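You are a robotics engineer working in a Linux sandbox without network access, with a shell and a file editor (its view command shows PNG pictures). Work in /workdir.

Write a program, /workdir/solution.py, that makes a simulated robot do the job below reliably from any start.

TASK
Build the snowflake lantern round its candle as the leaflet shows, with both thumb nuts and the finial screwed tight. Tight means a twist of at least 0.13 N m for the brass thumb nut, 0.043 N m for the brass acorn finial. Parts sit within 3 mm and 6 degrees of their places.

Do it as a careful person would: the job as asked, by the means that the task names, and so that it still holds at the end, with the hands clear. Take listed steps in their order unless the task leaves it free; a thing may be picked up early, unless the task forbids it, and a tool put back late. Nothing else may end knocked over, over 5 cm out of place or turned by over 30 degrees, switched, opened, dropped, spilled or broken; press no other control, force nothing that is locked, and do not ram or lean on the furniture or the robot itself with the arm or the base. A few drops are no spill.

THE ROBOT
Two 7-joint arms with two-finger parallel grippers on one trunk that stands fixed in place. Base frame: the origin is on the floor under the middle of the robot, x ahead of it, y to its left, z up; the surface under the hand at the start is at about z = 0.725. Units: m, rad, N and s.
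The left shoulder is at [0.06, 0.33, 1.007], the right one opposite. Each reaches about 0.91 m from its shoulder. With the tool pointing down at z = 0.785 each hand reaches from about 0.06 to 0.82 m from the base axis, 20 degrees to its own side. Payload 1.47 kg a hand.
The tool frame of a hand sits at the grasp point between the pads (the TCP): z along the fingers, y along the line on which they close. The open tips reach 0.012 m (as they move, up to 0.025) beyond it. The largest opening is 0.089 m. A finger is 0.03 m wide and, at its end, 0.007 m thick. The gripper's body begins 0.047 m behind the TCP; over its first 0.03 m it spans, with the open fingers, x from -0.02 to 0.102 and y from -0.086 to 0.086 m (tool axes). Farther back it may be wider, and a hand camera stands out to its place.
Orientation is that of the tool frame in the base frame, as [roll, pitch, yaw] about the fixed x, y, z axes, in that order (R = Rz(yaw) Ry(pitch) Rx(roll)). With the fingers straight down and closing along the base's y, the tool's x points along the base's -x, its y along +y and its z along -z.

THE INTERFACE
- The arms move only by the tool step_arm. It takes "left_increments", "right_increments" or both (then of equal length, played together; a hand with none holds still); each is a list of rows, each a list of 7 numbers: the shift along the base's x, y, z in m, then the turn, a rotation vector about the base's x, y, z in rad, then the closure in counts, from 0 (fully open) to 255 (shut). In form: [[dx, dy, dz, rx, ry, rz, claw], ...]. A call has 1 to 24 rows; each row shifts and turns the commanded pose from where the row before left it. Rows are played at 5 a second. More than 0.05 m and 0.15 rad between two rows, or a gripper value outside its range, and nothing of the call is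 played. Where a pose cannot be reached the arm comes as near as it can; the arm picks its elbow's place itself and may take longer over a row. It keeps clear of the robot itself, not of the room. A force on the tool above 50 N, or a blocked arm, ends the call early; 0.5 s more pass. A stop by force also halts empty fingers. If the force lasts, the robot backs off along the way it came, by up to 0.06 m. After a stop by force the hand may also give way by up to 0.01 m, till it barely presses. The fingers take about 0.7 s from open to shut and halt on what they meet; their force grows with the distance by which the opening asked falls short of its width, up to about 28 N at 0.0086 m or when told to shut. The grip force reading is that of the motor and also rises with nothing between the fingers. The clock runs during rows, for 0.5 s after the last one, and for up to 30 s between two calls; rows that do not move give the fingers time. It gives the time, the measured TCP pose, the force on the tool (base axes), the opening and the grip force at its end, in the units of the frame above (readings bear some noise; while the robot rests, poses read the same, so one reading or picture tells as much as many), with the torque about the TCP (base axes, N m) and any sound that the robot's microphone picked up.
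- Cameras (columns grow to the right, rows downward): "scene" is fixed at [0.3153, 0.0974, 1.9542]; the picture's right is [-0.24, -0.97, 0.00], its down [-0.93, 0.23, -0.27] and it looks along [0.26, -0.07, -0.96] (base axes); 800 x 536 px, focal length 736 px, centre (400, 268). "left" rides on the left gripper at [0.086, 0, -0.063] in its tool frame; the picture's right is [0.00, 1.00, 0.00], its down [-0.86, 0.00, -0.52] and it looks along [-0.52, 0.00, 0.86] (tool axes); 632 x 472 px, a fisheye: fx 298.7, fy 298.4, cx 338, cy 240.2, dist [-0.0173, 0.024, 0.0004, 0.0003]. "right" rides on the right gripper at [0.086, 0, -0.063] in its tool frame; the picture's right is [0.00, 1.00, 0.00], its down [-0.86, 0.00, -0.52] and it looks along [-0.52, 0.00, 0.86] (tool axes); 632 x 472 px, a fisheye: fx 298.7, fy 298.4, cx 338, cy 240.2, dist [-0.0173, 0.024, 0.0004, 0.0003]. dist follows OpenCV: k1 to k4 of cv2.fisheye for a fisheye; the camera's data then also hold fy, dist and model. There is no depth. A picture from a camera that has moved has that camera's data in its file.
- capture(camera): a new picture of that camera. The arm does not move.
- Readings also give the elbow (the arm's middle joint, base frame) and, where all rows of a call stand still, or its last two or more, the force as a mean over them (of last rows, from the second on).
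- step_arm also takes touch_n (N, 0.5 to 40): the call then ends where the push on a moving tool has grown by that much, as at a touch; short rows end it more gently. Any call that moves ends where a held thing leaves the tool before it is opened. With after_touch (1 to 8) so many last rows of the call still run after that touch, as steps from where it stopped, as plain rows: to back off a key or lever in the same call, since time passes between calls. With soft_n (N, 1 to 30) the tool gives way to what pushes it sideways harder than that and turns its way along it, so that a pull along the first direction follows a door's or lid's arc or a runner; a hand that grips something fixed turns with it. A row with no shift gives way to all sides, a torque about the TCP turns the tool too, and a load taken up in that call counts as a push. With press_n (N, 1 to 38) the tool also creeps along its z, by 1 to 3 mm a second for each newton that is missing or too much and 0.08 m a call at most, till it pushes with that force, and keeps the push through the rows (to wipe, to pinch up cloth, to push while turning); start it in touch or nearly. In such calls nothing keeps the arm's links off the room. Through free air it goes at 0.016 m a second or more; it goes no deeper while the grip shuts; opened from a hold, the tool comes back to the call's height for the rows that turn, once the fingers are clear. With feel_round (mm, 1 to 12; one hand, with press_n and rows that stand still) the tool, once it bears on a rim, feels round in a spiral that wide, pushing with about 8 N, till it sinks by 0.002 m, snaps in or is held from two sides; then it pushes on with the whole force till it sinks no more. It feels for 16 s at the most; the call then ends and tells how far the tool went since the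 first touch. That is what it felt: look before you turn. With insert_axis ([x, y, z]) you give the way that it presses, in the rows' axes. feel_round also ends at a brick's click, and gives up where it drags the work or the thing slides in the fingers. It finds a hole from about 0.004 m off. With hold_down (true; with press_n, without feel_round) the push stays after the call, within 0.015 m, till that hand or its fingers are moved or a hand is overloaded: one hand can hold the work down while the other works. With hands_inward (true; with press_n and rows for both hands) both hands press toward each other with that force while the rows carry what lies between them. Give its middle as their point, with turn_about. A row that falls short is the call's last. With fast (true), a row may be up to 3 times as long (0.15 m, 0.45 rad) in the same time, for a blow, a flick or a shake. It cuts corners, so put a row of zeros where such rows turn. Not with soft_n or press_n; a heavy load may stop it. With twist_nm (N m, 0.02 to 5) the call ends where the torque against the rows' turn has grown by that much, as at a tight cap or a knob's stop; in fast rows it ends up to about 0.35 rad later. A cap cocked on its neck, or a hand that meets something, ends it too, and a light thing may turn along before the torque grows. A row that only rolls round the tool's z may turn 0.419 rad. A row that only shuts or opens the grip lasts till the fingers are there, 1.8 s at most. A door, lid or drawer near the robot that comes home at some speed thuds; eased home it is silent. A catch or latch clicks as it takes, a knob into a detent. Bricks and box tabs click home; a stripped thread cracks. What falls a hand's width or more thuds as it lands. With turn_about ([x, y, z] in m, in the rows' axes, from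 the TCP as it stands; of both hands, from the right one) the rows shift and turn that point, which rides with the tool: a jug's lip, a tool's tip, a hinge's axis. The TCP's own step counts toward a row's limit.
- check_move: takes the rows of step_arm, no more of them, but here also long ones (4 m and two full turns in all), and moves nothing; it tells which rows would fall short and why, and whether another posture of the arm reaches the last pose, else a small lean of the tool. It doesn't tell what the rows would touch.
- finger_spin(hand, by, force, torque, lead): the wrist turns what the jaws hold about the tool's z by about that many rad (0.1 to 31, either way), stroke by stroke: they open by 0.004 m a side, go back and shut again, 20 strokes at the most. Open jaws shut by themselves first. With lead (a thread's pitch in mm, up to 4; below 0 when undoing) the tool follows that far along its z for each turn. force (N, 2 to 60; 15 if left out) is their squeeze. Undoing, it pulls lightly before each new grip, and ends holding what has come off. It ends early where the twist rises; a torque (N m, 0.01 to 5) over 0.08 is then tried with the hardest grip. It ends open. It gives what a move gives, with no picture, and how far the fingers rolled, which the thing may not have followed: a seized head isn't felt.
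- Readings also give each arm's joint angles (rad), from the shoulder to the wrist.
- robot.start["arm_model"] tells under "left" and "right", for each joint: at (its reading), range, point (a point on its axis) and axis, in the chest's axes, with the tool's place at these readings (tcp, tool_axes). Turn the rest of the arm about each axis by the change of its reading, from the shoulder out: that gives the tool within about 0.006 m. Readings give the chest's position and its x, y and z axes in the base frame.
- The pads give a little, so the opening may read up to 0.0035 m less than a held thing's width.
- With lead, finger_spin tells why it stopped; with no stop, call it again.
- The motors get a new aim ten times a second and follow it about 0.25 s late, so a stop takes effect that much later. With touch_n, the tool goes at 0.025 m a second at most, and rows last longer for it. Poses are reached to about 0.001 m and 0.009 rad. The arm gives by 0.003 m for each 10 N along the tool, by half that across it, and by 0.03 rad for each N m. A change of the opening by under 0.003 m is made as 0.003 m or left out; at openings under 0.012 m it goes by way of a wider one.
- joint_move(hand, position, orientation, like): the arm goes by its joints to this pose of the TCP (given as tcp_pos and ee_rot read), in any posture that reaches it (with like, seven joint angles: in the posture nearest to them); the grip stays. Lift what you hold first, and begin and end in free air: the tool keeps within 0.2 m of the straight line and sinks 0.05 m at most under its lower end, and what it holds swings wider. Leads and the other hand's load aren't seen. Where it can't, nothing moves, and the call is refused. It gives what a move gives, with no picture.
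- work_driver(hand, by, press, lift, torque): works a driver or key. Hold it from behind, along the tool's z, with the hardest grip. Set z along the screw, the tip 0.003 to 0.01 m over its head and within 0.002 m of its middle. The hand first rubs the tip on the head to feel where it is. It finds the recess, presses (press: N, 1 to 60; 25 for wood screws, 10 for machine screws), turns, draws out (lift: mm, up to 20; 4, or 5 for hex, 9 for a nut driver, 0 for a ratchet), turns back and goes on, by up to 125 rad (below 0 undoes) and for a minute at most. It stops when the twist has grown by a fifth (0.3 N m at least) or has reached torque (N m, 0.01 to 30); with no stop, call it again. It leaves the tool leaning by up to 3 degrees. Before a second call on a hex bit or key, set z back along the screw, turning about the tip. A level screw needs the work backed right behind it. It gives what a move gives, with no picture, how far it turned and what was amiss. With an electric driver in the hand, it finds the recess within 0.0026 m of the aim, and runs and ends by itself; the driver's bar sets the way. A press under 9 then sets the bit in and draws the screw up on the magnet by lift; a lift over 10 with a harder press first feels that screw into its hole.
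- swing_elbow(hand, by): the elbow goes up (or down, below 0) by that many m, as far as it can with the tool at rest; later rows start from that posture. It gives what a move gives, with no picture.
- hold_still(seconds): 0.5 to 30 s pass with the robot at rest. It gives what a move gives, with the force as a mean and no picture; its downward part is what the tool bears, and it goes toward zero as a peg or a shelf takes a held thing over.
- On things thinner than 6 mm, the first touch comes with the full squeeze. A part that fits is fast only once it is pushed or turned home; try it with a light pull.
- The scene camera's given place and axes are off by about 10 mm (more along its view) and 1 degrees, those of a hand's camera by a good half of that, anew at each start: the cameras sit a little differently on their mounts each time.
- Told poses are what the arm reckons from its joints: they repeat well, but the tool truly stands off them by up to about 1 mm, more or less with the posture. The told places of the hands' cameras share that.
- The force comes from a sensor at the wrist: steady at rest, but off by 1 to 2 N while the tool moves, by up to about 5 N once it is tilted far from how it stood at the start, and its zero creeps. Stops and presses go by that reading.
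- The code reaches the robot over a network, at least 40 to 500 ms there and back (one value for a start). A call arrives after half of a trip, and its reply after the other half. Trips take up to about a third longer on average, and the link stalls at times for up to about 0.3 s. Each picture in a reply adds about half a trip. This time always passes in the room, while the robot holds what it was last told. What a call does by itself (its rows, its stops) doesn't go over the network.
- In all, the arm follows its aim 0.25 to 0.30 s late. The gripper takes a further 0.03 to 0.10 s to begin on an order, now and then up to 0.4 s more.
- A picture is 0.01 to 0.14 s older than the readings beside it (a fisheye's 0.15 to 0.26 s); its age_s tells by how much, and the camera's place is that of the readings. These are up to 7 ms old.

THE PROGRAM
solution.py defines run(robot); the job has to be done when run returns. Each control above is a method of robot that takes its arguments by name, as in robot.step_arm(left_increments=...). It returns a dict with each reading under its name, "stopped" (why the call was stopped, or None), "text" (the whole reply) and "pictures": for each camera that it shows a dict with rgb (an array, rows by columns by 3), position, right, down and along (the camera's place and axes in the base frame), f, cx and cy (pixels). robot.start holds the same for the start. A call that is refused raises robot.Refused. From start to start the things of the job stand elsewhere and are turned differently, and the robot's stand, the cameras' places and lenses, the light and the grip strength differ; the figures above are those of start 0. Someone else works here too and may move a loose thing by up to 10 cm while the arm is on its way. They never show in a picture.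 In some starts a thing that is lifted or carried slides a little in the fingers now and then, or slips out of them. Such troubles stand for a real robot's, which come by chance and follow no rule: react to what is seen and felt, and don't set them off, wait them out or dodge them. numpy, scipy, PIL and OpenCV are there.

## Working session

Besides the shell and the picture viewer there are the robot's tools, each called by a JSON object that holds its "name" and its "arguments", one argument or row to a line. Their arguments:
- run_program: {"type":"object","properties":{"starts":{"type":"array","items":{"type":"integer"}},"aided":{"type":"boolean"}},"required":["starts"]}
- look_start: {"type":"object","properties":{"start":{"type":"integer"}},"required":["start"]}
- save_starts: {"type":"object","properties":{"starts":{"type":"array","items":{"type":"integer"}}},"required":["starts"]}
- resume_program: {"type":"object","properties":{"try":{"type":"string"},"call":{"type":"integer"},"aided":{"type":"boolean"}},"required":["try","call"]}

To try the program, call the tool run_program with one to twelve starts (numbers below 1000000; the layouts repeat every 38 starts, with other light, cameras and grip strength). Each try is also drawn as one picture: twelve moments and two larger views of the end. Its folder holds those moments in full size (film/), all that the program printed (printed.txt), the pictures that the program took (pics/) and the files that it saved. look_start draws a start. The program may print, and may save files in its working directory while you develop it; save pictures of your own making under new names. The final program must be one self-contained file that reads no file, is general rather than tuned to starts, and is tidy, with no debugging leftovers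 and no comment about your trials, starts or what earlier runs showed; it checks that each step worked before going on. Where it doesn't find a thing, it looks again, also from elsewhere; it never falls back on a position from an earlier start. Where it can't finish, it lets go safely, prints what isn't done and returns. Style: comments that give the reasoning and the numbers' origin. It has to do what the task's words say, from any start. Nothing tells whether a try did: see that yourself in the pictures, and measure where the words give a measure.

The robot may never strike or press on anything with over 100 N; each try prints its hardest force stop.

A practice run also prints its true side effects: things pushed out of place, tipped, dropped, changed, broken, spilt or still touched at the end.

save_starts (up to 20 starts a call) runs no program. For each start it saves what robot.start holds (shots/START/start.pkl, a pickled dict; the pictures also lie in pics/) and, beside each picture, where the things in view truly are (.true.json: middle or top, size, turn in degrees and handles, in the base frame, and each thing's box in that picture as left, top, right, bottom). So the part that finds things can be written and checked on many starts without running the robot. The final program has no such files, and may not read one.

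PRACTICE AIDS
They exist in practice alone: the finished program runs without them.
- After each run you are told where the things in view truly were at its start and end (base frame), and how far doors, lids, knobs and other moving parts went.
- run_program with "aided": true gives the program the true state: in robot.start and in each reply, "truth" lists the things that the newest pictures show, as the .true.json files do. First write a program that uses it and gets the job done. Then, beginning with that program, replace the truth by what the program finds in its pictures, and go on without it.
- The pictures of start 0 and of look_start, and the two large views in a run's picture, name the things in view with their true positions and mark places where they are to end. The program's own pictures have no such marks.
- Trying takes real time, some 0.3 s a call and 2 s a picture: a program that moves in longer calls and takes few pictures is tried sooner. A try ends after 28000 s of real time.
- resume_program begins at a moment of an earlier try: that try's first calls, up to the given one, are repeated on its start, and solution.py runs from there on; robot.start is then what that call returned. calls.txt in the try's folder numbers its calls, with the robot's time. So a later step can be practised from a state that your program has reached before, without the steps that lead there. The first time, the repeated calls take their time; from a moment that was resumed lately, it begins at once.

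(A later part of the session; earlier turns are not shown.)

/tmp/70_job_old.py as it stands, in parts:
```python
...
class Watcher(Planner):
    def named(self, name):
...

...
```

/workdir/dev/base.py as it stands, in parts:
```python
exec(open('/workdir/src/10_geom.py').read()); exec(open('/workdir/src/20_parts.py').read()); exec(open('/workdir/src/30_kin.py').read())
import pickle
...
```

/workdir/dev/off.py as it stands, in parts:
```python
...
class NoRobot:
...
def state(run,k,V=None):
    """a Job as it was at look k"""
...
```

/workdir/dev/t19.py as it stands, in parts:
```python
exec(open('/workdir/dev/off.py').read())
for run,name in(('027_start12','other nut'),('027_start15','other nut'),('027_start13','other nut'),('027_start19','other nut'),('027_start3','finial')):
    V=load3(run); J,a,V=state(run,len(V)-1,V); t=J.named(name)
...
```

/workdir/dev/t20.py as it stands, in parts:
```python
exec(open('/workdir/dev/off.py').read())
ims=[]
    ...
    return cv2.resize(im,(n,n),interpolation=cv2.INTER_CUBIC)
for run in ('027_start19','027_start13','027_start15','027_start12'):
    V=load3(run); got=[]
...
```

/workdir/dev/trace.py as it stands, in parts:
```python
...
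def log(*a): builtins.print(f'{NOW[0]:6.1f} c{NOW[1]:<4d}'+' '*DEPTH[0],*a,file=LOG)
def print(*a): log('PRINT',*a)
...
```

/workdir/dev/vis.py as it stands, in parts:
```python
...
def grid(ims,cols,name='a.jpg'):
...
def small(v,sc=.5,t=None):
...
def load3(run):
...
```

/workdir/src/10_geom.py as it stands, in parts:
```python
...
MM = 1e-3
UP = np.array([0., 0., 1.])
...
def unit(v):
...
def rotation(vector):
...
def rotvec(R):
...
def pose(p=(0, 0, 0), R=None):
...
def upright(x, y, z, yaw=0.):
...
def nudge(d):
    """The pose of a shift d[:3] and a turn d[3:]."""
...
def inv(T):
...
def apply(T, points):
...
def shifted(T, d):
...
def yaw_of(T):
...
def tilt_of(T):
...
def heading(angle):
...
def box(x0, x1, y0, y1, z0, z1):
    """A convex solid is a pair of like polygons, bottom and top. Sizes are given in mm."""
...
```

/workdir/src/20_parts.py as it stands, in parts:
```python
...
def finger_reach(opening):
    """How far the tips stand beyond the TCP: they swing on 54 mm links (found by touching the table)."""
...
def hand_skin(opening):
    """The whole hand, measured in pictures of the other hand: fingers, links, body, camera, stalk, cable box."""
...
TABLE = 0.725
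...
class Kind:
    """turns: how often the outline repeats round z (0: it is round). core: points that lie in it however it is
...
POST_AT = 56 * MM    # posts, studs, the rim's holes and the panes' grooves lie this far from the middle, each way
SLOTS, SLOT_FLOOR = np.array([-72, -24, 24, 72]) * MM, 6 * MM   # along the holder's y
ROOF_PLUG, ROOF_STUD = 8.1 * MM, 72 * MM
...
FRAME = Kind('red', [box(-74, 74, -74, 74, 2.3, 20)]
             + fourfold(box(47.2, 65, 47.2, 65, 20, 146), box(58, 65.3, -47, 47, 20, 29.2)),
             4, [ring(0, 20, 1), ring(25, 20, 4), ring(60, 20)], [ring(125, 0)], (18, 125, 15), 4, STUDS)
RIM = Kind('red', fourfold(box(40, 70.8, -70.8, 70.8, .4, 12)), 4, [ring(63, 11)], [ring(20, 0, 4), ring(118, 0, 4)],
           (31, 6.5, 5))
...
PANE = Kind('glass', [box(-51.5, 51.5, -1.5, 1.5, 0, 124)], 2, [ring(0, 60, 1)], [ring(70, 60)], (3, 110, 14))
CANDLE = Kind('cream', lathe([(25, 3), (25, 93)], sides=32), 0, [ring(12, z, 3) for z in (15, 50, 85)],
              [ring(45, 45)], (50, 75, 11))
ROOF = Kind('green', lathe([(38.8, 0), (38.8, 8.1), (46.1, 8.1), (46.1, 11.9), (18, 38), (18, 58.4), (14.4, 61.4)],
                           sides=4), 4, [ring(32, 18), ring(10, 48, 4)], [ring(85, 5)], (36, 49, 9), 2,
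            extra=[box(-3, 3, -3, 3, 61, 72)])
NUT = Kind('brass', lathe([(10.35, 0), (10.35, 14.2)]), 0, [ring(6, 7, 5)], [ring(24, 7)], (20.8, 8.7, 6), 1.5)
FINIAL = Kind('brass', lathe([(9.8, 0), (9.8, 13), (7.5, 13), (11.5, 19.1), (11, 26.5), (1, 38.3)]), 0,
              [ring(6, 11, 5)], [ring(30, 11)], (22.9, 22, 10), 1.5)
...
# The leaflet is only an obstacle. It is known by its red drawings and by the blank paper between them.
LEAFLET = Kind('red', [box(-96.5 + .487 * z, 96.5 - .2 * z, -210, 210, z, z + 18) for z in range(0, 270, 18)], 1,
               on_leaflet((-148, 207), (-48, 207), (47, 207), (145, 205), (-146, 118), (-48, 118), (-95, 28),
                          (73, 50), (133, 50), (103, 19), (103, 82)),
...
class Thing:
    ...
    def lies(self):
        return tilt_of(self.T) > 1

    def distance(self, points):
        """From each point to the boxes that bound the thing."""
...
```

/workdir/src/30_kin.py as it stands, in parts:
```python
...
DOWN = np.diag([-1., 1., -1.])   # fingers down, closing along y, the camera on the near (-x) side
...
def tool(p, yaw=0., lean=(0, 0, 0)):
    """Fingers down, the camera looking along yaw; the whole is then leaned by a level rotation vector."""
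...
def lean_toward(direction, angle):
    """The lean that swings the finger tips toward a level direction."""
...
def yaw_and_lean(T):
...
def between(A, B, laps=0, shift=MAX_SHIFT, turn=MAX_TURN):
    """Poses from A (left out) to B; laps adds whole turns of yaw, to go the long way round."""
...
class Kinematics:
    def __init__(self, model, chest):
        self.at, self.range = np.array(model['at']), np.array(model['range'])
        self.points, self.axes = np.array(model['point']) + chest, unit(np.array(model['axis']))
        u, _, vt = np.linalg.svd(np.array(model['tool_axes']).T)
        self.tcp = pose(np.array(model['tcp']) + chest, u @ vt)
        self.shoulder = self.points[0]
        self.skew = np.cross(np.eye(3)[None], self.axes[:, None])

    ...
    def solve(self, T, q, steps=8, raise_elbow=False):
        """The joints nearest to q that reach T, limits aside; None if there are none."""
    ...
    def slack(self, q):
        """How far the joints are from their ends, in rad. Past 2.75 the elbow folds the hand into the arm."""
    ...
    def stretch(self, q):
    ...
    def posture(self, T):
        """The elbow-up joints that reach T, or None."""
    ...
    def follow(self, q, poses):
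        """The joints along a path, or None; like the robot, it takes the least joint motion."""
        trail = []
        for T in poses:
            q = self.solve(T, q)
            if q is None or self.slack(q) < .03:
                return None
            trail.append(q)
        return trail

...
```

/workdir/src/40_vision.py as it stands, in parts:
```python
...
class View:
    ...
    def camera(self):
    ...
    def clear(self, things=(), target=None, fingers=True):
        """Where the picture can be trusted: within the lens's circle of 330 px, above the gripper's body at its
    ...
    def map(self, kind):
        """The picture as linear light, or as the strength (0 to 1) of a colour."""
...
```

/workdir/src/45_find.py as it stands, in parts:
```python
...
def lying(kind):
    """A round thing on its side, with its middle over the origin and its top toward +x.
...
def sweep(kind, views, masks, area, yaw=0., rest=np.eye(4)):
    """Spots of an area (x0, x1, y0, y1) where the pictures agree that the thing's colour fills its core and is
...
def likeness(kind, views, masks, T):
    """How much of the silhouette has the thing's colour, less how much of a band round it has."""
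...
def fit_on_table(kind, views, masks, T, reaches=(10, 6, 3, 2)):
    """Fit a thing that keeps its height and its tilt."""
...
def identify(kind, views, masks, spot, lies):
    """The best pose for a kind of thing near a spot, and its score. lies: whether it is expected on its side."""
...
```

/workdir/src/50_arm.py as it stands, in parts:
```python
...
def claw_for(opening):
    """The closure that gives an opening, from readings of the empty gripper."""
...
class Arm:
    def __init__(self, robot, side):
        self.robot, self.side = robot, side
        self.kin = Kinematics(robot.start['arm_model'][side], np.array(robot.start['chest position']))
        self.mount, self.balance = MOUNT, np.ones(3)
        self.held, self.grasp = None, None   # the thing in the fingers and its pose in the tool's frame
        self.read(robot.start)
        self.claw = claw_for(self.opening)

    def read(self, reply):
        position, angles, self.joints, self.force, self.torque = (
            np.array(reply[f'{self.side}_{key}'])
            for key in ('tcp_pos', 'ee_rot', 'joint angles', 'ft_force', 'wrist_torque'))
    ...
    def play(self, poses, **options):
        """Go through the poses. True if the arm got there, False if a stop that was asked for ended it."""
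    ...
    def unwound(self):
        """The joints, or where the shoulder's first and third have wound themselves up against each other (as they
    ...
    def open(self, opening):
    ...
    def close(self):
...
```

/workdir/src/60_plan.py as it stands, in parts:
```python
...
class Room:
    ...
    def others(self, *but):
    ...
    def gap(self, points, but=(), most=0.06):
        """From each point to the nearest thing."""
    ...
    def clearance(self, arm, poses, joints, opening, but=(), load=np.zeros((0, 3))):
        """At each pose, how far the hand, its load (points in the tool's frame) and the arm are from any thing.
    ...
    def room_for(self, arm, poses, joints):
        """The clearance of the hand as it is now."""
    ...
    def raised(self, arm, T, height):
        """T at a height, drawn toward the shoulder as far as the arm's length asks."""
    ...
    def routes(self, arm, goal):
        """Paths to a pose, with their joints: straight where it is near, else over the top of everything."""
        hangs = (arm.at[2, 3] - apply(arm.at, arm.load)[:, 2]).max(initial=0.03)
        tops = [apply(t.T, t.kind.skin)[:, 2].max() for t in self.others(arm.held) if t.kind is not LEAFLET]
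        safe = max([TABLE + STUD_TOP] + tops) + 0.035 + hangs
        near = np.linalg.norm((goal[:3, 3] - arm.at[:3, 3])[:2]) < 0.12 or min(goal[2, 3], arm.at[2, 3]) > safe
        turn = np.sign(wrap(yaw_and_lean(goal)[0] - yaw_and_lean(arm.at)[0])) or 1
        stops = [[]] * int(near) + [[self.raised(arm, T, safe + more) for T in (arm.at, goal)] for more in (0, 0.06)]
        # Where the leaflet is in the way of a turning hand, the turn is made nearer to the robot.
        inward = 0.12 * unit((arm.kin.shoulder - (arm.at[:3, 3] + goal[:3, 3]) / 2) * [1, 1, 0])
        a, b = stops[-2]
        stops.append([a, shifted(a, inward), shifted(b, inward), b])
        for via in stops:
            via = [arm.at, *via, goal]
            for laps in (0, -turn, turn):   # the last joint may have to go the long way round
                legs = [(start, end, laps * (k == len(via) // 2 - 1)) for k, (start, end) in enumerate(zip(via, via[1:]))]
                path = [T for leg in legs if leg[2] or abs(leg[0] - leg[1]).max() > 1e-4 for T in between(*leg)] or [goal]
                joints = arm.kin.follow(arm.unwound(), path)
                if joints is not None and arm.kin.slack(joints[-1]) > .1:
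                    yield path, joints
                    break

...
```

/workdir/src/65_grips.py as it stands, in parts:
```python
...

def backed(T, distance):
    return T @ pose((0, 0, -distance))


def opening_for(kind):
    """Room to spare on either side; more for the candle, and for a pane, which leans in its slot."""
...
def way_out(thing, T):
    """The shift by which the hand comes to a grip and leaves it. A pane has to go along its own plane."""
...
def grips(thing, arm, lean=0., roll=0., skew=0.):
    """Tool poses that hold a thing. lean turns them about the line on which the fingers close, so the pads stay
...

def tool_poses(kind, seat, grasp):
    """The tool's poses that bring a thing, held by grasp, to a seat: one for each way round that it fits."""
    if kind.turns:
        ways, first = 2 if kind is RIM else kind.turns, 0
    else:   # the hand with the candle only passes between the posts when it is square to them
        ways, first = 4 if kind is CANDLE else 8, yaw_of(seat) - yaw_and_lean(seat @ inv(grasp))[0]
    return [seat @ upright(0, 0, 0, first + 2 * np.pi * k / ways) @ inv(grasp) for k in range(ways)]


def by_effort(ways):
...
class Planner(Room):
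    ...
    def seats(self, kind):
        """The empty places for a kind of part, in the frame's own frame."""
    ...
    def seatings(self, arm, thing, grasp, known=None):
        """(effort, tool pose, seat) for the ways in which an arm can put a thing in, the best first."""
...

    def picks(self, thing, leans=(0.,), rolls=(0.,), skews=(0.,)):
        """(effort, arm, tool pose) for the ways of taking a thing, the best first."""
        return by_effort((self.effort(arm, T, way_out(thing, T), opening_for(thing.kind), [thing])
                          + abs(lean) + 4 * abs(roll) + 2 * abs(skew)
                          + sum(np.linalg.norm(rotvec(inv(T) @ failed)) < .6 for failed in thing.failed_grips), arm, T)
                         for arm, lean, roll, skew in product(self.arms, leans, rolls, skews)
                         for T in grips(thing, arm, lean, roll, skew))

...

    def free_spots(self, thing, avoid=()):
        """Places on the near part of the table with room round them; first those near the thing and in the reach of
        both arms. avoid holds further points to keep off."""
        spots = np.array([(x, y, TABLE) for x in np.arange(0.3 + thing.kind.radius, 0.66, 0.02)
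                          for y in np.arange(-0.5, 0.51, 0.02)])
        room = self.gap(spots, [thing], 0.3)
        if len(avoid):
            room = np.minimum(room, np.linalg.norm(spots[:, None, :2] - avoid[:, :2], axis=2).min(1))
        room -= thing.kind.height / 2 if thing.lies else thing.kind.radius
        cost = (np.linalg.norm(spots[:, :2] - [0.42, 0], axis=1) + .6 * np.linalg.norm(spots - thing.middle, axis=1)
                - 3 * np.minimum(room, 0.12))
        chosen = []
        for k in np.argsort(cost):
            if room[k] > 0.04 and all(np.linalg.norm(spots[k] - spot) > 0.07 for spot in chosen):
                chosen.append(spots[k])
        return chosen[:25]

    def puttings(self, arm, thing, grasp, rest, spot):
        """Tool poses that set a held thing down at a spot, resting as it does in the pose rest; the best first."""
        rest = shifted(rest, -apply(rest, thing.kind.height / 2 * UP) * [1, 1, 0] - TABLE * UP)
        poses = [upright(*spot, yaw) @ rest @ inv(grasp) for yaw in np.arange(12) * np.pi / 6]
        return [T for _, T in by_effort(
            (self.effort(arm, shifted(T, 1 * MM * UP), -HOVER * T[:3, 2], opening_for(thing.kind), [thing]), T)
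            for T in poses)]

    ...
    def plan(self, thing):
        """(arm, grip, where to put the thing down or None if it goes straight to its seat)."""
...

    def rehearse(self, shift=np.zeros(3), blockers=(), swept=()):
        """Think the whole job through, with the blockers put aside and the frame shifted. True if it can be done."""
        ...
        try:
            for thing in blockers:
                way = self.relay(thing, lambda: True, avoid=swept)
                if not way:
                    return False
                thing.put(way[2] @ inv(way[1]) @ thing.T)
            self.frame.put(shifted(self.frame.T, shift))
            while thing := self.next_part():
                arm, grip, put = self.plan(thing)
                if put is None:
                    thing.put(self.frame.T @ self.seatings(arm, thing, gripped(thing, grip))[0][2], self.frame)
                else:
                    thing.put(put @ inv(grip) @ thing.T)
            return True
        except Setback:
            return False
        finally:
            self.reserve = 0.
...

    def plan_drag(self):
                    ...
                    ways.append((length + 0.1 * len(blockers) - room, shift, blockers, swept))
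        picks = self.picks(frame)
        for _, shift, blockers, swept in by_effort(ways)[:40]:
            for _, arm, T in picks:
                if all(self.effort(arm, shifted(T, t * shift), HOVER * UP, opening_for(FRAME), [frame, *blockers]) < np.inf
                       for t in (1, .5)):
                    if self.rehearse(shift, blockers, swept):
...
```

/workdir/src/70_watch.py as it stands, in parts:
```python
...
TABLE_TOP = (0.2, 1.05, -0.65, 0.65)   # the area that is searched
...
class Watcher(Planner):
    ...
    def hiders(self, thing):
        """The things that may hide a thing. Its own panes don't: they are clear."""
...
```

View /workdir/view/a.jpg

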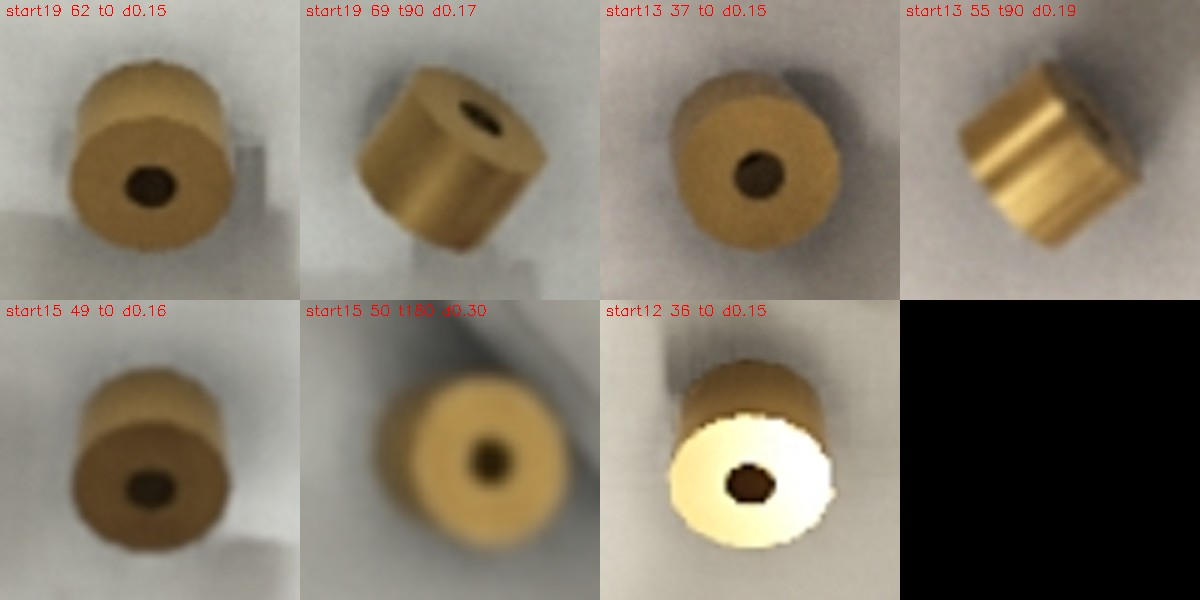

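```bash
cd /workdir; cat > dev/t21.py <<'E'
exec(open('/workdir/dev/off.py').read())
np.set_printoptions(precision=3,suppress=True,linewidth=160)
J,a,V=state('027_start20',46)
roof=a.held; a.held=None; roof.put(J.frame.T@J.seats(ROOF)[0],J.frame)
T=shifted(a.at,.035*UP); a.joints=a.kin.solve(T,a.joints); a.at=T; print(a.joints,a.unwound())
th=J.named('finial'); print(th.T[:3,3],np.degrees(yaw_of(th.T)))
for e,arm,T in J.picks(th,[.55,-.92]): print(e,arm.side,T[:3,3],np.degrees(yaw_and_lean(T)[0]),arm.kin.posture(T))
arm,grip,put=J.plan(th); out=way_out(th,grip); a.opening=opening_for(FINIAL)
goal=J.raised(arm, shifted(grip, out), grip[2, 3] + out[2] + 0.03)
for path,joints in J.routes(arm,goal): print(len(path),joints[-1],J.room_for(arm,path,joints))
A,B=[J.raised(arm,T,1.02) for T in (arm.at,goal)]
for laps in (0,1,-1):
    q=a.joints
    for T in between(a.at,A)+between(A,B,laps)+between(B,goal):
        q=a.kin.solve(T,q)
        if q is None or a.kin.slack(q)<.03: break
    print(laps,q,T[:3,3])
print(a.kin.range.T)
E
python dev/t21.py
```

```text
[ 0.388  0.479  0.609  1.42  -0.27   1.337 -0.646] [ 0.388  0.479  0.609  1.42  -0.27   1.337 -0.646]
[0.528 0.331 0.735] -170.30667279863786
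0.55 left [0.513 0.328 0.757] -170.30667279863786 [-0.032  0.675  0.     1.711  0.074  1.302  0.097]
1.4488750926773126 left [0.499 0.326 0.757] 9.693327201362148 [-0.062  0.301  0.     2.371 -2.511  0.095 -0.536]
1.7607879993790998 right [0.499 0.326 0.757] 9.693327201362148 [ 1.074  1.291  0.     0.741 -0.586  0.838 -1.898]
0 [-0.039 -0.439  0.066  2.764 -0.268  0.285 -2.707] [0.476 0.322 0.942]
1 [-0.285 -0.6    0.382  2.594  0.146  0.606  3.055] [0.475 0.301 1.02 ]
-1 [-0.131  0.047  0.87   1.879 -0.175  1.146 -3.042] [0.459 0.013 1.02 ]
[[-3.054 -2.025 -3.054 -0.052 -3.054 -1.658 -3.054]
 [ 3.054  2.059  3.054  3.159  3.054  3.107  3.054]]
```

```bash
cd /workdir; cat > dev/t22.py <<'E'
exec(open('/workdir/dev/off.py').read())
np.set_printoptions(precision=3,suppress=True,linewidth=160)
V=load3('027_start12'); J,a,V=state('027_start12',len(V)-1,V)
if a.held: h=a.held; a.held=None; h.put(J.frame.T@J.seats(NUT)[0],J.frame)
for t in J.things: print(t.name,t.T[:3,3],t.base and t.base.name)
th=J.named('other nut'); arm=J.arms[1]
for lean in (-.55,-.7,-.8,-.92):
  for T in list(grips(th,arm,lean))[:3]+list(grips(th,arm,lean))[-1:]:
    r=[]
    for t in (1,0):
        P=shifted(T,t*way_out(th,T)); q=arm.kin.posture(P)
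        r.append(None if q is None else np.array([arm.kin.slack(q),arm.kin.stretch(q),J.clearance(arm,[P],[q],opening_for(NUT),[th])[0],J.gap(apply(P,hand_skin(.039)),[th]).min()]))
    print(lean,round(np.degrees(yaw_and_lean(T)[0])),r)
V=load3('027_start1'); n=len(V); 
for l in open('runs/027_start1/log.txt'):
    if 'slipped' in l or ('enter' in l and 'frame' in l) or ('look' in l and 240<int(l[8:12])<300): print(l.strip()[:150])
E
python dev/t22.py
```

```text
frame [ 0.565 -0.135  0.725] None
leaflet [ 0.878 -0.098  0.725] None
rim [ 0.565 -0.135  0.871] frame
holder [0.636 0.13  0.725] None
roof [0.597 0.283 0.725] None
candle [ 0.565 -0.135  0.738] frame
finial [0.416 0.133 0.735] None
nut [ 0.532 -0.063  0.883] frame
other nut [ 0.845 -0.35   0.725] None
pane [ 0.512 -0.115  0.745] frame
pane [ 0.584 -0.083  0.745] frame
pane [ 0.617 -0.155  0.745] frame
pane [ 0.545 -0.187  0.745] frame
-0.55 -1 [None, None]
-0.55 29 [None, None]
-0.55 59 [None, None]
-0.55 -31 [None, None]
-0.7 -1 [None, None]
-0.7 29 [None, None]
-0.7 59 [None, None]
-0.7 -31 [None, None]
-0.8 -1 [None, None]
-0.8 29 [None, None]
-0.8 59 [None, None]
-0.8 -31 [None, None]
-0.92 -1 [None, None]
-0.92 29 [None, None]
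-0.92 59 [None, None]
-0.92 -31 [None, None]
47.5 c28    = enter True frame <0.5690 -0.0362 0.7250 y92.0 t0.0> ttilt 0 err [0.0, -0.2, -12.0] yaw -0.0
402.4 c242  PRINT Setback: the rim slipped out of the fingers
408.0 c247   look 33 right <0.4993 -0.4205 1.0798 y-90.2 t0.1>
412.4 c251   look 34 right <0.5403 -0.0990 1.0798 y-89.7 t0.2>
419.5 c255   look 35 right <0.5407 -0.0193 1.0801 y90.1 t0.3>
425.9 c260   look 36 left <0.4998 0.4192 1.0800 y90.1 t0.3>
430.3 c264   look 37 left <0.5406 0.0998 1.0800 y89.9 t0.4>
437.6 c268   look 38 left <0.5404 0.0198 1.0799 y-90.5 t0.4>
437.6 c268   = enter False frame <0.4827 -0.0604 0.7250 y91.3 t0.0> ttilt 0 err [-1.3, 0.6, -12.0] yaw 0.3
458.7 c273   look 39 left <0.4007 0.5404 1.0801 y130.3 t0.4>
463.3 c277   look 40 left <0.4400 0.2199 1.0807 y130.2 t0.2>
470.3 c281   look 41 left <0.4403 0.1396 1.0796 y-50.0 t0.2>
481.7 c286   look 42 right <0.3993 -0.5409 1.0791 y-130.3 t0.1>
486.3 c290   look 43 right <0.4396 -0.2195 1.0802 y-130.2 t0.2>
494.5 c295   look 44 right <0.4396 -0.1390 1.0799 y50.2 t0.1>
494.5 c295   = enter False frame <0.4827 -0.0604 0.7250 y91.3 t0.0> ttilt 0 err [-1.3, 0.6, -12.0] yaw 0.3
499.7 c298   look 45 right <0.5505 -0.3412 1.0795 y-61.5 t0.3>
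530.3 c319   = enter False frame <0.4827 -0.0604 0.7250 y91.3 t0.0> ttilt 0 err [-1.3, 0.6, -12.0] yaw 0.3
576.5 c347   = enter False frame <0.4827 -0.0604 0.7250 y91.3 t0.0> ttilt 0 err [-1.3, 0.6, -12.0] yaw 0.3
625.8 c375   = enter False frame <0.4827 -0.0604 0.7250 y91.3 t0.0> ttilt 0 err [-1.3, 0.6, -12.0] yaw 0.3
667.7 c401   = enter False frame <0.4827 -0.0604 0.7250 y91.3 t0.0> ttilt 0 err [-1.3, 0.6, -12.0] yaw 0.3
708.6 c428   = enter False frame <0.4827 -0.0604 0.7250 y91.3 t0.0> ttilt 0 err [-1.3, 0.6, -12.0] yaw 0.3
765.4 c456   = enter False frame <0.4827 -0.0604 0.7250 y91.3 t0.0> ttilt 0 err [-1.3, 0.6, -12.0] yaw 0.3
801.7 c480   = enter False frame <0.4827 -0.0604 0.7250 y91.3 t0.0> ttilt 0 err [-1.3, 0.6, -12.0] yaw 0.3
848.9 c507   = enter False frame <0.4827 -0.0604 0.7250 y91.3 t0.0> ttilt 0 err [-1.3, 0.6, -12.0] yaw 0.3
898.4 c534   = enter False frame <0.4827 -0.0604 0.7250 y91.3 t0.0> ttilt 0 err [-1.3, 0.6, -12.0] yaw 0.3
939.2 c560   = enter False frame <0.4827 -0.0604 0.7250 y91.3 t0.0> ttilt 0 err [-1.3, 0.6, -12.0] yaw 0.3
980.2 c586   = enter False frame <0.4827 -0.0604 0.7250 y91.3 t0.0> ttilt 0 err [-1.3, 0.6, -12.0] yaw 0.3
1034.8 c614   = enter False frame <0.4827 -0.0604 0.7250 y91.3 t0.0> ttilt 0 err [-1.3, 0.6, -12.0] yaw 0.3
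1069.8 c638   = enter False frame <0.4827 -0.0604 0.7250 y91.3 t0.0> ttilt 0 err [-1.3, 0.6, -12.0] yaw 0.3
1116.1 c666   = enter False frame <0.4827 -0.0604 0.7250 y91.3 t0.0> ttilt 0 err [-1.3, 0.6, -12.0] yaw 0.3
1164.7 c693   = enter False frame <0.4827 -0.0604 0.7250 y91.3 t0.0> ttilt 0 err [-1.3, 0.6, -12.0] yaw 0.3
1206.5 c719   = enter False frame <0.4827 -0.0604 0.7250 y91.3 t0.0> ttilt 0 err [-1.3, 0.6, -12.0] yaw 0.3
```

```bash
cd /workdir; cat > dev/t22.py <<'E'
exec(open('/workdir/dev/off.py').read())
np.set_printoptions(precision=3,suppress=True,linewidth=160)
V=load3('027_start12'); J,a,V=state('027_start12',len(V)-1,V)
if a.held: h=a.held; a.held=None; h.put(J.frame.T@J.seats(NUT)[0],J.frame)
th=J.named('other nut'); arm=J.arms[1]
for lean in (.55,-.55,-.7,-.8,-.92):
  for T in list(grips(th,arm,lean)):
    r=[]
    for t in (1,0):
        P=shifted(T,t*way_out(th,T)); q=arm.kin.posture(P)
        r.append(None if q is None else np.array([arm.kin.slack(q),arm.kin.stretch(q),J.clearance(arm,[P],[q],opening_for(NUT),[th])[0],J.gap(apply(P,hand_skin(.039)),[th]).min(),q[5]]))
    if r[1] is not None: print(lean,round(np.degrees(yaw_and_lean(T)[0])),r)
print(J.picks(th,[-.3, .3, -.55, .55, -.8, -.92]))
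V=load3('027_start1'); J,a,V=state('027_start1',38,V); W=V[33:39]; F=J.frame; masks=[v.clear(J.hiders(F)) for v in W]
print(sweep(FRAME,W,masks,TABLE_TOP)[:4]); print(identify(FRAME,W,masks,F.T[:3,3],False)[0])
masks=[v.clear(J.hiders(F),F) for v in W]
print(sweep(FRAME,W,masks,TABLE_TOP)[:4]); print(identify(FRAME,W,masks,F.T[:3,3],False)[0])
for v,m in zip(W,masks): print(fit_on_table(FRAME,[v],[m],F.T)[1],likeness(FRAME,[v],[m],F.T))
grid([np.hstack([small(v,.6),cv2.resize(cv2.cvtColor((v.map('red')*200+55*m).astype('u1'),8),None,fx=.6,fy=.6,interpolation=cv2.INTER_AREA)]) for v,m in list(zip(W,masks))[1:5]],2)
E
python dev/t22.py
```

```text
0.55 -1 [array([-0.087,  0.566,  0.   ,  0.   ,  0.258]), array([-0.087,  0.593,  0.   ,  0.   ,  0.281])]
0.55 29 [array([0.967, 0.591, 0.015, 0.015, 0.531]), array([0.927, 0.612, 0.   , 0.   , 0.537])]
0.55 -31 [array([0.967, 0.591, 0.   , 0.   , 0.531]), array([0.927, 0.612, 0.   , 0.   , 0.537])]
-0.55 149 [array([1.096, 0.591, 0.   , 0.   , 0.531]), array([0.935, 0.612, 0.   , 0.   , 0.537])]
-0.55 179 [array([1.153, 0.566, 0.   , 0.   , 0.258]), array([0.987, 0.593, 0.   , 0.   , 0.281])]
-0.55 -151 [array([1.096, 0.591, 0.011, 0.011, 0.531]), array([0.935, 0.612, 0.   , 0.   , 0.537])]
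-0.7 119 [array([0.836, 0.637, 0.   , 0.   , 1.038]), array([0.576, 0.647, 0.   , 0.   , 1.058])]
-0.7 149 [array([1.136, 0.575, 0.   , 0.   , 0.431]), array([0.975, 0.599, 0.   , 0.   , 0.429])]
-0.7 179 [array([ 1.158,  0.538,  0.003,  0.003, -0.034]), array([1.008, 0.572, 0.   , 0.   , 0.005])]
-0.7 -151 [array([1.136, 0.575, 0.019, 0.019, 0.431]), array([0.975, 0.599, 0.   , 0.   , 0.429])]
-0.7 -121 [array([0.835, 0.637, 0.034, 0.034, 1.038]), array([0.574, 0.647, 0.002, 0.002, 1.058])]
-0.8 119 [array([0.842, 0.633, 0.   , 0.   , 1.038]), array([0.675, 0.645, 0.   , 0.   , 1.033])]
-0.8 149 [array([1.146, 0.569, 0.   , 0.   , 0.428]), array([0.986, 0.595, 0.   , 0.   , 0.415])]
-0.8 179 [array([ 1.085,  0.524,  0.007,  0.007, -0.22 ]), array([ 0.997,  0.562,  0.   ,  0.   , -0.168])]
-0.8 -151 [array([1.146, 0.569, 0.022, 0.022, 0.428]), array([0.986, 0.595, 0.001, 0.001, 0.416])]
-0.8 -121 [array([0.842, 0.633, 0.038, 0.038, 1.038]), array([0.674, 0.645, 0.011, 0.011, 1.033])]
-0.92 119 [array([0.827, 0.631, 0.   , 0.   , 1.067]), array([ 0.675,  0.643, -0.007,  0.   ,  1.048])]
-0.92 149 [array([ 1.012,  0.563, -0.001,  0.   ,  0.479]), array([0.991, 0.592, 0.   , 0.   , 0.452])]
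-0.92 179 [array([ 1.034,  0.514,  0.006,  0.006, -0.434]), array([ 0.96 ,  0.556,  0.   ,  0.   , -0.362])]
-0.92 -151 [array([1.012, 0.563, 0.025, 0.025, 0.479]), array([0.991, 0.592, 0.004, 0.004, 0.452])]
-0.92 -121 [array([0.827, 0.631, 0.043, 0.043, 1.067]), array([0.675, 0.643, 0.012, 0.012, 1.048])]
[]
[(np.float64(0.5313087791617808), array([ 0.614, -0.386,  0.725])), (np.float64(0.5075711722286367), array([ 0.512, -0.068,  0.725])), (np.float64(0.3942650508414582), array([ 0.554, -0.062,  0.725])), (np.float64(0.35365251447976603), array([ 0.488, -0.122,  0.725]))]
0.6673039777257608
[(np.float64(0.5313087791617808), array([ 0.614, -0.386,  0.725])), (np.float64(0.5077236100379757), array([ 0.512, -0.068,  0.725])), (np.float64(0.3695597648613937), array([ 0.554, -0.068,  0.725])), (np.float64(0.23115079856010112), array([ 0.422, -0.062,  0.725]))]
0.6534168191547873
0.8433734939759037 0.6433106176688149
0.8245614035087719 0.6031006628781895
0.7938144329896907 0.6028165574410191
0.864406779661017 0.6587850799467291
0.9163179916317992 0.6249303870005022
0.6408163265306123 0.6680013480643615
```

View /workdir/view/a.jpg

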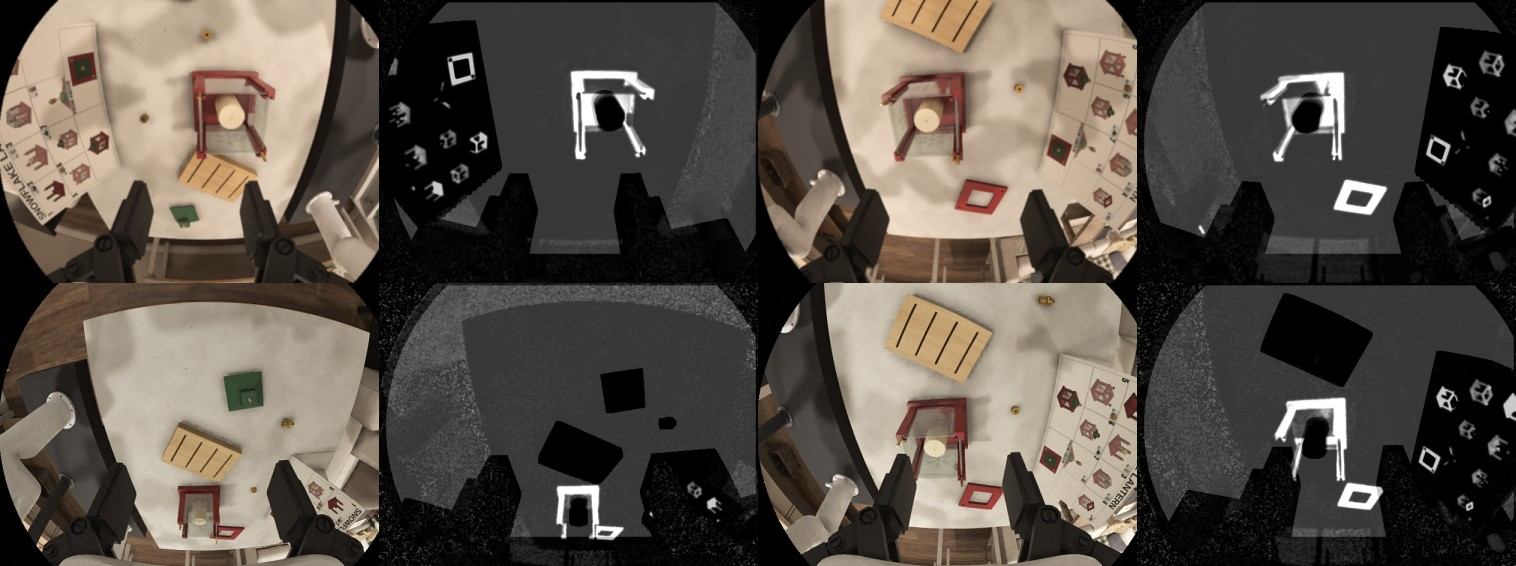

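```bash
cd /workdir; cp -r src dev/src_027; python - <<'E'
import re
def sub(f,a,b,n=1):
    s=open(f).read(); assert s.count(a)>=1,(f,a); assert n==0 or s.count(a)==n,(f,a,s.count(a)); open(f,'w').write(s.replace(a,b))
# ---- parts
f='src/20_parts.py'
sub(f,"""LEAFLET = Kind('red', [box(-96.5 + .487 * z, 96.5 - .2 * z, -210, 210, z, z + 18) for z in range(0, 270, 18)], 1,
""","""LEAFLET = Kind('red', [np.array([box(-96.5 + .487 * z, 96.5 - .2 * z, -210, 210, z, z)[0] for z in (low, low + 10)])
                       for low in range(0, 270, 10)], 1,
""")
sub(f,"""        return tilt_of(self.T) > 1

""","""        return not self.kind.turns and tilt_of(self.T) > 1

    @property
    def askew(self):
        \"\"\"After a fall the rim or the roof may lean on something, or lie on top of it.\"\"\"
        return self.kind in (RIM, ROOF) and (self.T[2, 2] < .9995 or self.T[2, 3] > TABLE + 2 * MM)

""")
# ---- kin
f='src/30_kin.py'
sub(f,"""        trail = []
        for T in poses:
            q = self.solve(T, q)
            if q is None or self.slack(q) < .03:""","""        trail, least = [], min(.03, self.slack(q) - .05)   # a path may begin with a joint at its end
        for T in poses:
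            q = self.solve(T, q)
            if q is None or self.slack(q) < least:""")
# ---- arm
f='src/50_arm.py'
sub(f,"""        self.claw = claw_for(self.opening)
        return reply['fingers rolled'], 'torque asked' in str(self.stopped)
""","""        self.claw = claw_for(self.opening)
        if abs(self.joints[6]) > 2.6:   # the open fingers turn back from the last joint's end
            self.play(between(self.at, self.at @ upright(0, 0, 0, -.6 * np.sign(self.joints[6] * self.kin.roll))))
        return reply['fingers rolled'], 'torque asked' in str(reply['stopped'])
""")
sub('src/30_kin.py',"""        self.shoulder = self.points[0]
""","""        self.shoulder, self.roll = self.points[0], self.axes[6] @ self.tcp[:3, 2]   # the last joint's sense about z
""")
# ---- routes
f='src/60_plan.py'
sub(f,"""        stops = [[]] * int(near) + [[self.raised(arm, T, safe + more) for T in (arm.at, goal)] for more in (0, 0.06)]
        # Where the leaflet is in the way of a turning hand, the turn is made nearer to the robot.
        inward = 0.12 * unit((arm.kin.shoulder - (arm.at[:3, 3] + goal[:3, 3]) / 2) * [1, 1, 0])
        a, b = stops[-2]
        stops.append([a, shifted(a, inward), shifted(b, inward), b])
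        for via in stops:
""","""        # High up the arm seldom has the length or the room for a leaned hand, so it leans on the way down.
        plumb = [tool(T[:3, 3], yaw_and_lean(T)[0]) for T in (arm.at, goal)]
        a, b = (self.raised(arm, T, safe) for T in plumb)
        stops = [[]] * int(near) + [[a, b], [self.raised(arm, T, safe + 0.06) for T in plumb]]
        # Where the leaflet is in the way of a turning hand, the turn is made nearer to the robot.
        inward = 0.12 * unit((arm.kin.shoulder - (arm.at[:3, 3] + goal[:3, 3]) / 2) * [1, 1, 0])
        stops.append([a, shifted(a, inward), shifted(b, inward), b])
        if max(tilt_of(arm.at), tilt_of(goal)) > .1:   # between tall things it has to keep its lean
            up, down = (self.raised(arm, T, safe) for T in (arm.at, goal))
            stops += [[up, down], [up, a, b, down], [up, b], [a, down]]
        for via in stops:
""")
E
cat > /tmp/new_grips.py <<'E'
# ---------------------------------------------------------------- choosing grips

ORDER = (CANDLE, PANE, RIM, NUT, ROOF, FINIAL)   # as on the leaflet
HOVER = 0.045   # the hand stands this far back from a grip while it looks
# How far from upright a thing may be let go: well short of the tilt at which it would fall the other way.
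RIGHTS_ITSELF = {NUT: .5, ROOF: .65, CANDLE: .1, FINIAL: .05}
# Choices of lean, roll, skew and aside (see grips), from plain to contrived.
PLAIN = ([0], [0], [0], [0])
LEANED = ([-.3, .3, -.55, .55, -.8, -.92], [0], [0], [0, -5 * MM, 5 * MM])
CONTRIVED = ([0, -.3, .3, -.55, .55, -.7, -.85], [0, -.2, .2], [0, -.3, .3], [0, -8 * MM, 8 * MM])
# A pane can't be stood anywhere else; where it is far off it is tipped by the 3 degrees that its slot allows.
FOR_PANES = ([0, -.2, .2, -.4, .4], [0, -.055, .055], [0], [0])


def backed(T, distance):
    return T @ pose((0, 0, -distance))


def by_its_ends(thing, T):
    return abs(T[:3, 1] @ thing.T[:3, 2]) > .7


def width_for(thing, T):
    return thing.kind.height if by_its_ends(thing, T) else thing.kind.width


def opening_for(thing, T):
    """Room to spare on either side; more for the candle, and for a pane, which leans in its slot."""
    return round(width_for(thing, T) + (0.026 if thing.kind in (CANDLE, PANE) else 0.018), 3)


def way_out(thing, T):
    """The shift by which the hand comes to a grip and leaves it. A pane has to go along its own plane."""
    return 0.038 * unit(UP - T[2, 1] * T[:3, 1]) if thing.kind is PANE else -HOVER * T[:3, 2]


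def pinches(thing, arm):
    """Where the fingers can close on a thing, and along which line."""
    kind, quarters, middle = thing.kind, np.arange(4) * np.pi / 2, thing.kind.held_at * UP
    if thing.lies:   # a small thing that lies next to something else may have to be taken by its ends
        axis = unit(thing.T[:3, 2] * [1, 1, 0])
        ways = [(apply(thing.T, middle), np.cross(axis, UP))] + [(thing.middle, axis)] * (kind is not CANDLE)
        return [(point, sign * line) for point, line in ways for sign in (1, -1)]
    if not kind.turns:
        out = thing.middle - arm.kin.shoulder
        return [(apply(thing.T, middle), heading(np.arctan2(out[1], out[0]) + k * np.pi / 6)) for k in range(12)]
    if kind is FRAME:
        ways = [(POST_AT * 2 ** .5 * heading(a + np.pi / 4), b) for a in quarters for b in quarters]
    elif kind is RIM:
        ways = [(BAR_AT * heading(a), a + b) for a in quarters for b in (0, np.pi)]
    else:
        ways = [(0, a) for a in quarters[1::4 // kind.turns]] + [(0, 0)] * (kind is ROOF)
    return [(apply(thing.T, point + middle), thing.T[:3, :3] @ heading(a)) for point, a in ways]


def grips(thing, arm, lean, roll, skew, aside):
    """Tool poses that hold a thing. lean turns them about the line on which the fingers close, so the pads stay
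    flat on it; above 0 it lowers the camera. roll and skew turn that line out of level and out of square, which the
    thing follows when the pads close. aside is how far from the pads' middle they take it, toward the camera."""
    kind = thing.kind
    depth = min(kind.depth, 5 * MM) if thing.lies and kind is not CANDLE else kind.depth
    for held, line in pinches(thing, arm):
        yaw = np.arctan2(line[1], line[0]) - np.pi / 2 + skew
        pivot = apply(thing.T, 11 * MM * UP) if kind is PANE else held   # a pane tips about its slot
        T = (pose(pivot, rotation((roll + np.arcsin(line[2])) * heading(yaw)))
             @ tool(held - pivot, yaw, lean_toward(heading(yaw), lean)))
        reach, half = finger_reach(width_for(thing, T)), opening_for(thing, T) / 2 + 7.3 * MM
        T = T @ pose((-aside, 0, depth - reach))
        corners = [(x, y, reach) for x in (-0.016, 0.016) for y in (-half, half)]
        if kind is ROOF:   # the fingers stay over its slope, which begins at 38 mm
            T = shifted(T, max(0, 39.5 * MM - apply(inv(thing.T) @ T, corners)[:, 2].min()) * thing.T[:3, 2])
        T = shifted(T, max(0, TABLE + 1.5 * MM - apply(T, corners)[:, 2].min()) * UP)
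        # The line on which a lying thing touches the pads has to be well on them; an upright one's reaches higher.
        x, _, z = apply(inv(T), held)
        if kind is PANE or abs(x) < 13 * MM and reach - z > (2.5 * MM if thing.lies else -1.5 * MM):
            yield T


def gripped(thing, T):
    """A thing's pose in the frame of the tool that has closed on it at T: the pads centre it and turn it square."""
    kind, grasp = thing.kind, inv(T) @ thing.T
    point = (kind.height / 2 if by_its_ends(thing, T) else kind.held_at) * UP
    if kind in (RIM, FRAME):   # held by the bar or post next to the finger tips
        tips = apply(inv(grasp), 0.02 * UP)
        point = point + np.round(tips / POST_AT).clip(-1, 1) * [1, 1, 0] * (BAR_AT if kind is RIM else POST_AT)
    across = grasp[1, :3]   # the closing line in the thing's own frame
    square = np.round(across) if kind.turns or by_its_ends(thing, T) else unit(across * [1, 1, 0])
    held = apply(grasp, point) * [1, 0, 1]
    R = grasp[:3, :3] @ rotation(np.cross(square, across))
    return pose(held - R @ point, R)


def resting(kind, T):
    """How a thing comes to rest that is let go at T, just over the table."""
    spot = apply(T, kind.height / 2 * UP) * [1, 1, 0] + TABLE * UP
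    if kind.turns:
        return upright(*spot, yaw_of(T))
    return upright(*spot, np.arctan2(T[1, 2], T[0, 2])) @ lying(kind) if tilt_of(T) > 1 else upright(*spot)


def setting(thing, grasp, stand):
    """(awkwardness, tool pose) to set a held thing down over the origin, upright or lying as it does; or None.
    The table keeps the hand from leaning far, so a thing may have to be let go with some tilt left."""
    kind, ways = thing.kind, []
    rests = [np.eye(4), pose(R=DOWN)][:1 + (kind is NUT)] if stand else [thing.T]   # a nut's two ends are alike
    hand = hand_skin(round(kind.width + 0.014, 3))
    for rest in rests:
        exact = rest @ inv(grasp)
        for tilt in np.arange(0, RIGHTS_ITSELF.get(kind, 0) * stand + .01, .05):
            T = exact @ nudge([0, 0, 0, 0, np.sign(exact[2, 0]) * -tilt, 0])
            foot, heights = apply(T @ grasp, kind.shape.points)[:, 2].min(), apply(T, hand)[:, 2]
            floor = min(foot, heights[hand[:, 2] > 0].min() - 1.5 * MM)
            if T[2, 2] < -.4 and heights[hand[:, 2] <= 0].min() - floor > 11 * MM and foot - floor < 7 * MM:
                middle = apply(T @ grasp, kind.height / 2 * UP)
                ways.append((tilt + (foot - floor) / (10 * MM), shifted(T, -middle * [1, 1, 0] - floor * UP)))
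    return min(ways, key=lambda way: way[0], default=None)


E
python - <<'E'
s=open('/workdir/src/65_grips.py').read()
s=open('/tmp/new_grips.py').read()+s[s.index('def tool_poses'):]
a=s.index('    def picks('); b=s.index('    def free_spots(')
s=s[:a]+'''    def picks(self, thing, choices, more=lambda T: 0):
        """(effort, arm, tool pose) for the ways of taking a thing, the best first. more gives a grip's further
        effort. Grips like one that has failed rank lower, and after two failures they are left out."""
        ways = []
        for arm, (lean, roll, skew, aside) in product(self.arms, product(*choices)):
            for T in grips(thing, arm, lean, roll, skew, aside):
                failures = sum(np.linalg.norm(rotvec(inv(T) @ failed)) < .5 for failed in thing.failed_grips)
                effort = np.inf if failures > 1 else more(T)
                if effort < np.inf:
                    effort += self.effort(arm, T, way_out(thing, T), opening_for(thing, T), [thing])
                ways.append((effort + failures + by_its_ends(thing, T)
                             + abs(lean) + 4 * abs(roll) + 2 * abs(skew) + 30 * abs(aside), arm, T))
        return by_effort(ways)

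    def direct(self, thing):
        """The best (arm, tool pose) to take a thing and put it straight in, or None."""
        known = {}
        for choices in [] if thing.lies or thing.askew else [PLAIN] + [FOR_PANES] * (thing.kind is PANE):
            ways = [(effort + more, arm, T) for effort, arm, T in self.picks(thing, choices)
                    for more, _, _ in self.seatings(arm, thing, gripped(thing, T), known)[:1]]
            if ways:
                return by_effort(ways)[0][1:]
        return None

'''+s[b:]
a=s.index('    def puttings('); b=s.index('    def rehearse(')
s=s[:a]+'''    def puttings(self, arm, thing, T, spot):
        """The tool's pose T over the origin, brought to a spot and turned every way; the best first."""
        poses = [upright(*spot, yaw) @ T for yaw in np.arange(12) * np.pi / 6]
        return [T for _, T in by_effort(
            (self.effort(arm, T, -HOVER * T[:3, 2], thing.kind.width + 0.014, [thing]), T) for T in poses)]

    def relay(self, thing, choices, then=lambda: True, stand=False, avoid=()):
        """(arm, grip, pose of the tool at which to let go) that bring a thing to where then() holds, or None.
        To stand a lying thing up, the hand takes it leaned one way and sets it down leaned the other way."""
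        def setting_for(T):
            return setting(thing, gripped(thing, T), stand or not thing.lies) or (np.inf, None)

        ways = self.picks(thing, choices, lambda T: setting_for(T)[0])
        ways = by_effort(way for arm in self.arms for way in [way for way in ways if way[1] is arm][:2])
        was, ways = thing.T, [(arm, T, gripped(thing, T), setting_for(T)[1]) for _, arm, T in ways]
        try:
            for spot in self.free_spots(thing, avoid) if ways else []:
                for arm, T, grasp, low in ways:
                    for put in self.puttings(arm, thing, low, spot)[:4]:
                        thing.put(resting(thing.kind, put @ grasp))
                        if then():
                            return arm, T, put
        finally:
            thing.put(was)
        return None

    def plan(self, thing):
        """(arm, grip, where to put the thing down or None if it goes straight to its seat), or None."""
        def stood(choices=LEANED):
            return self.relay(thing, choices, lambda: self.direct(thing), stand=True)

        way = self.direct(thing)
        if way or thing.kind is PANE:
            return way and (*way, None)
        for choices in (PLAIN, LEANED, CONTRIVED):
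            way = stood(LEANED if thing.lies and choices is PLAIN else choices)
            if thing.lies and not way:
                way = self.relay(thing, choices, stood)
            if way:
                return way
        return None

    def put_aside(self, thing, swept):
        return self.relay(thing, PLAIN, avoid=swept) or self.relay(thing, LEANED, avoid=swept)

'''+s[b:]
s=s.replace("""                way = self.relay(thing, lambda: True, avoid=swept)
                if not way:
                    return False
                thing.put(way[2] @ inv(way[1]) @ thing.T)
""","""                way = self.put_aside(thing, swept)
                if not way:
                    return False
                thing.put(resting(thing.kind, way[2] @ gripped(thing, way[1])))
""")
s=s.replace("""                arm, grip, put = self.plan(thing)
                if put is None:""","""                way = thing in self.others() and self.plan(thing)
                if not way:
                    return False
                arm, grip, put = way
                if put is None:""")
s=s.replace("""                    thing.put(put @ inv(grip) @ thing.T)
            return True
        except Setback:
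            return False
""","""                    thing.put(resting(thing.kind, put @ gripped(thing, grip)))
            return True
""")
s=s.replace("picks = self.picks(frame)","picks = self.picks(frame, PLAIN)")
s=s.replace("""                if all(self.effort(arm, shifted(T, t * shift), HOVER * UP, opening_for(FRAME), [frame, *blockers]) < np.inf
                       for t in (1, .5)):""","""                if max(self.effort(arm, shifted(T, t * shift), HOVER * UP, opening_for(frame, T), [frame, *blockers])
                       for t in (1, .5)) < np.inf:""")
s=s.replace("""        ways = [(0, a) for a in quarters[1::4 // kind.turns]] + [(0, 0)] * (kind is ROOF)
""","""        ways = [(0, a + np.pi / 2) for a in quarters[::4 // kind.turns]]
""")
s=s.replace('''def backed(T, distance):
    return T @ pose((0, 0, -distance))


''','')
open('/workdir/src/65_grips.py','w').write(s)
s=open('/workdir/src/20_parts.py').read()
s=s.replace("SLOTS, SLOT_FLOOR =","BAR_AT = 55.4 * MM   # and the middles of the rim's bars this far\nSLOTS, SLOT_FLOOR =")
open('/workdir/src/20_parts.py','w').write(s)
E
grep -n "backed\|opening_for" src/*.py
```

```text
src/65_grips.py:23:def opening_for(thing, T):
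src/65_grips.py:63:        reach, half = finger_reach(width_for(thing, T)), opening_for(thing, T) / 2 + 7.3 * MM
src/65_grips.py:183:                    effort += self.effort(arm, T, way_out(thing, T), opening_for(thing, T), [thing])
src/65_grips.py:304:                if max(self.effort(arm, shifted(T, t * shift), HOVER * UP, opening_for(frame, T), [frame, *blockers])
src/80_job.py:21:        arm.open(opening_for(thing.kind))
src/80_job.py:168:                arm.open(opening_for(PANE))
```

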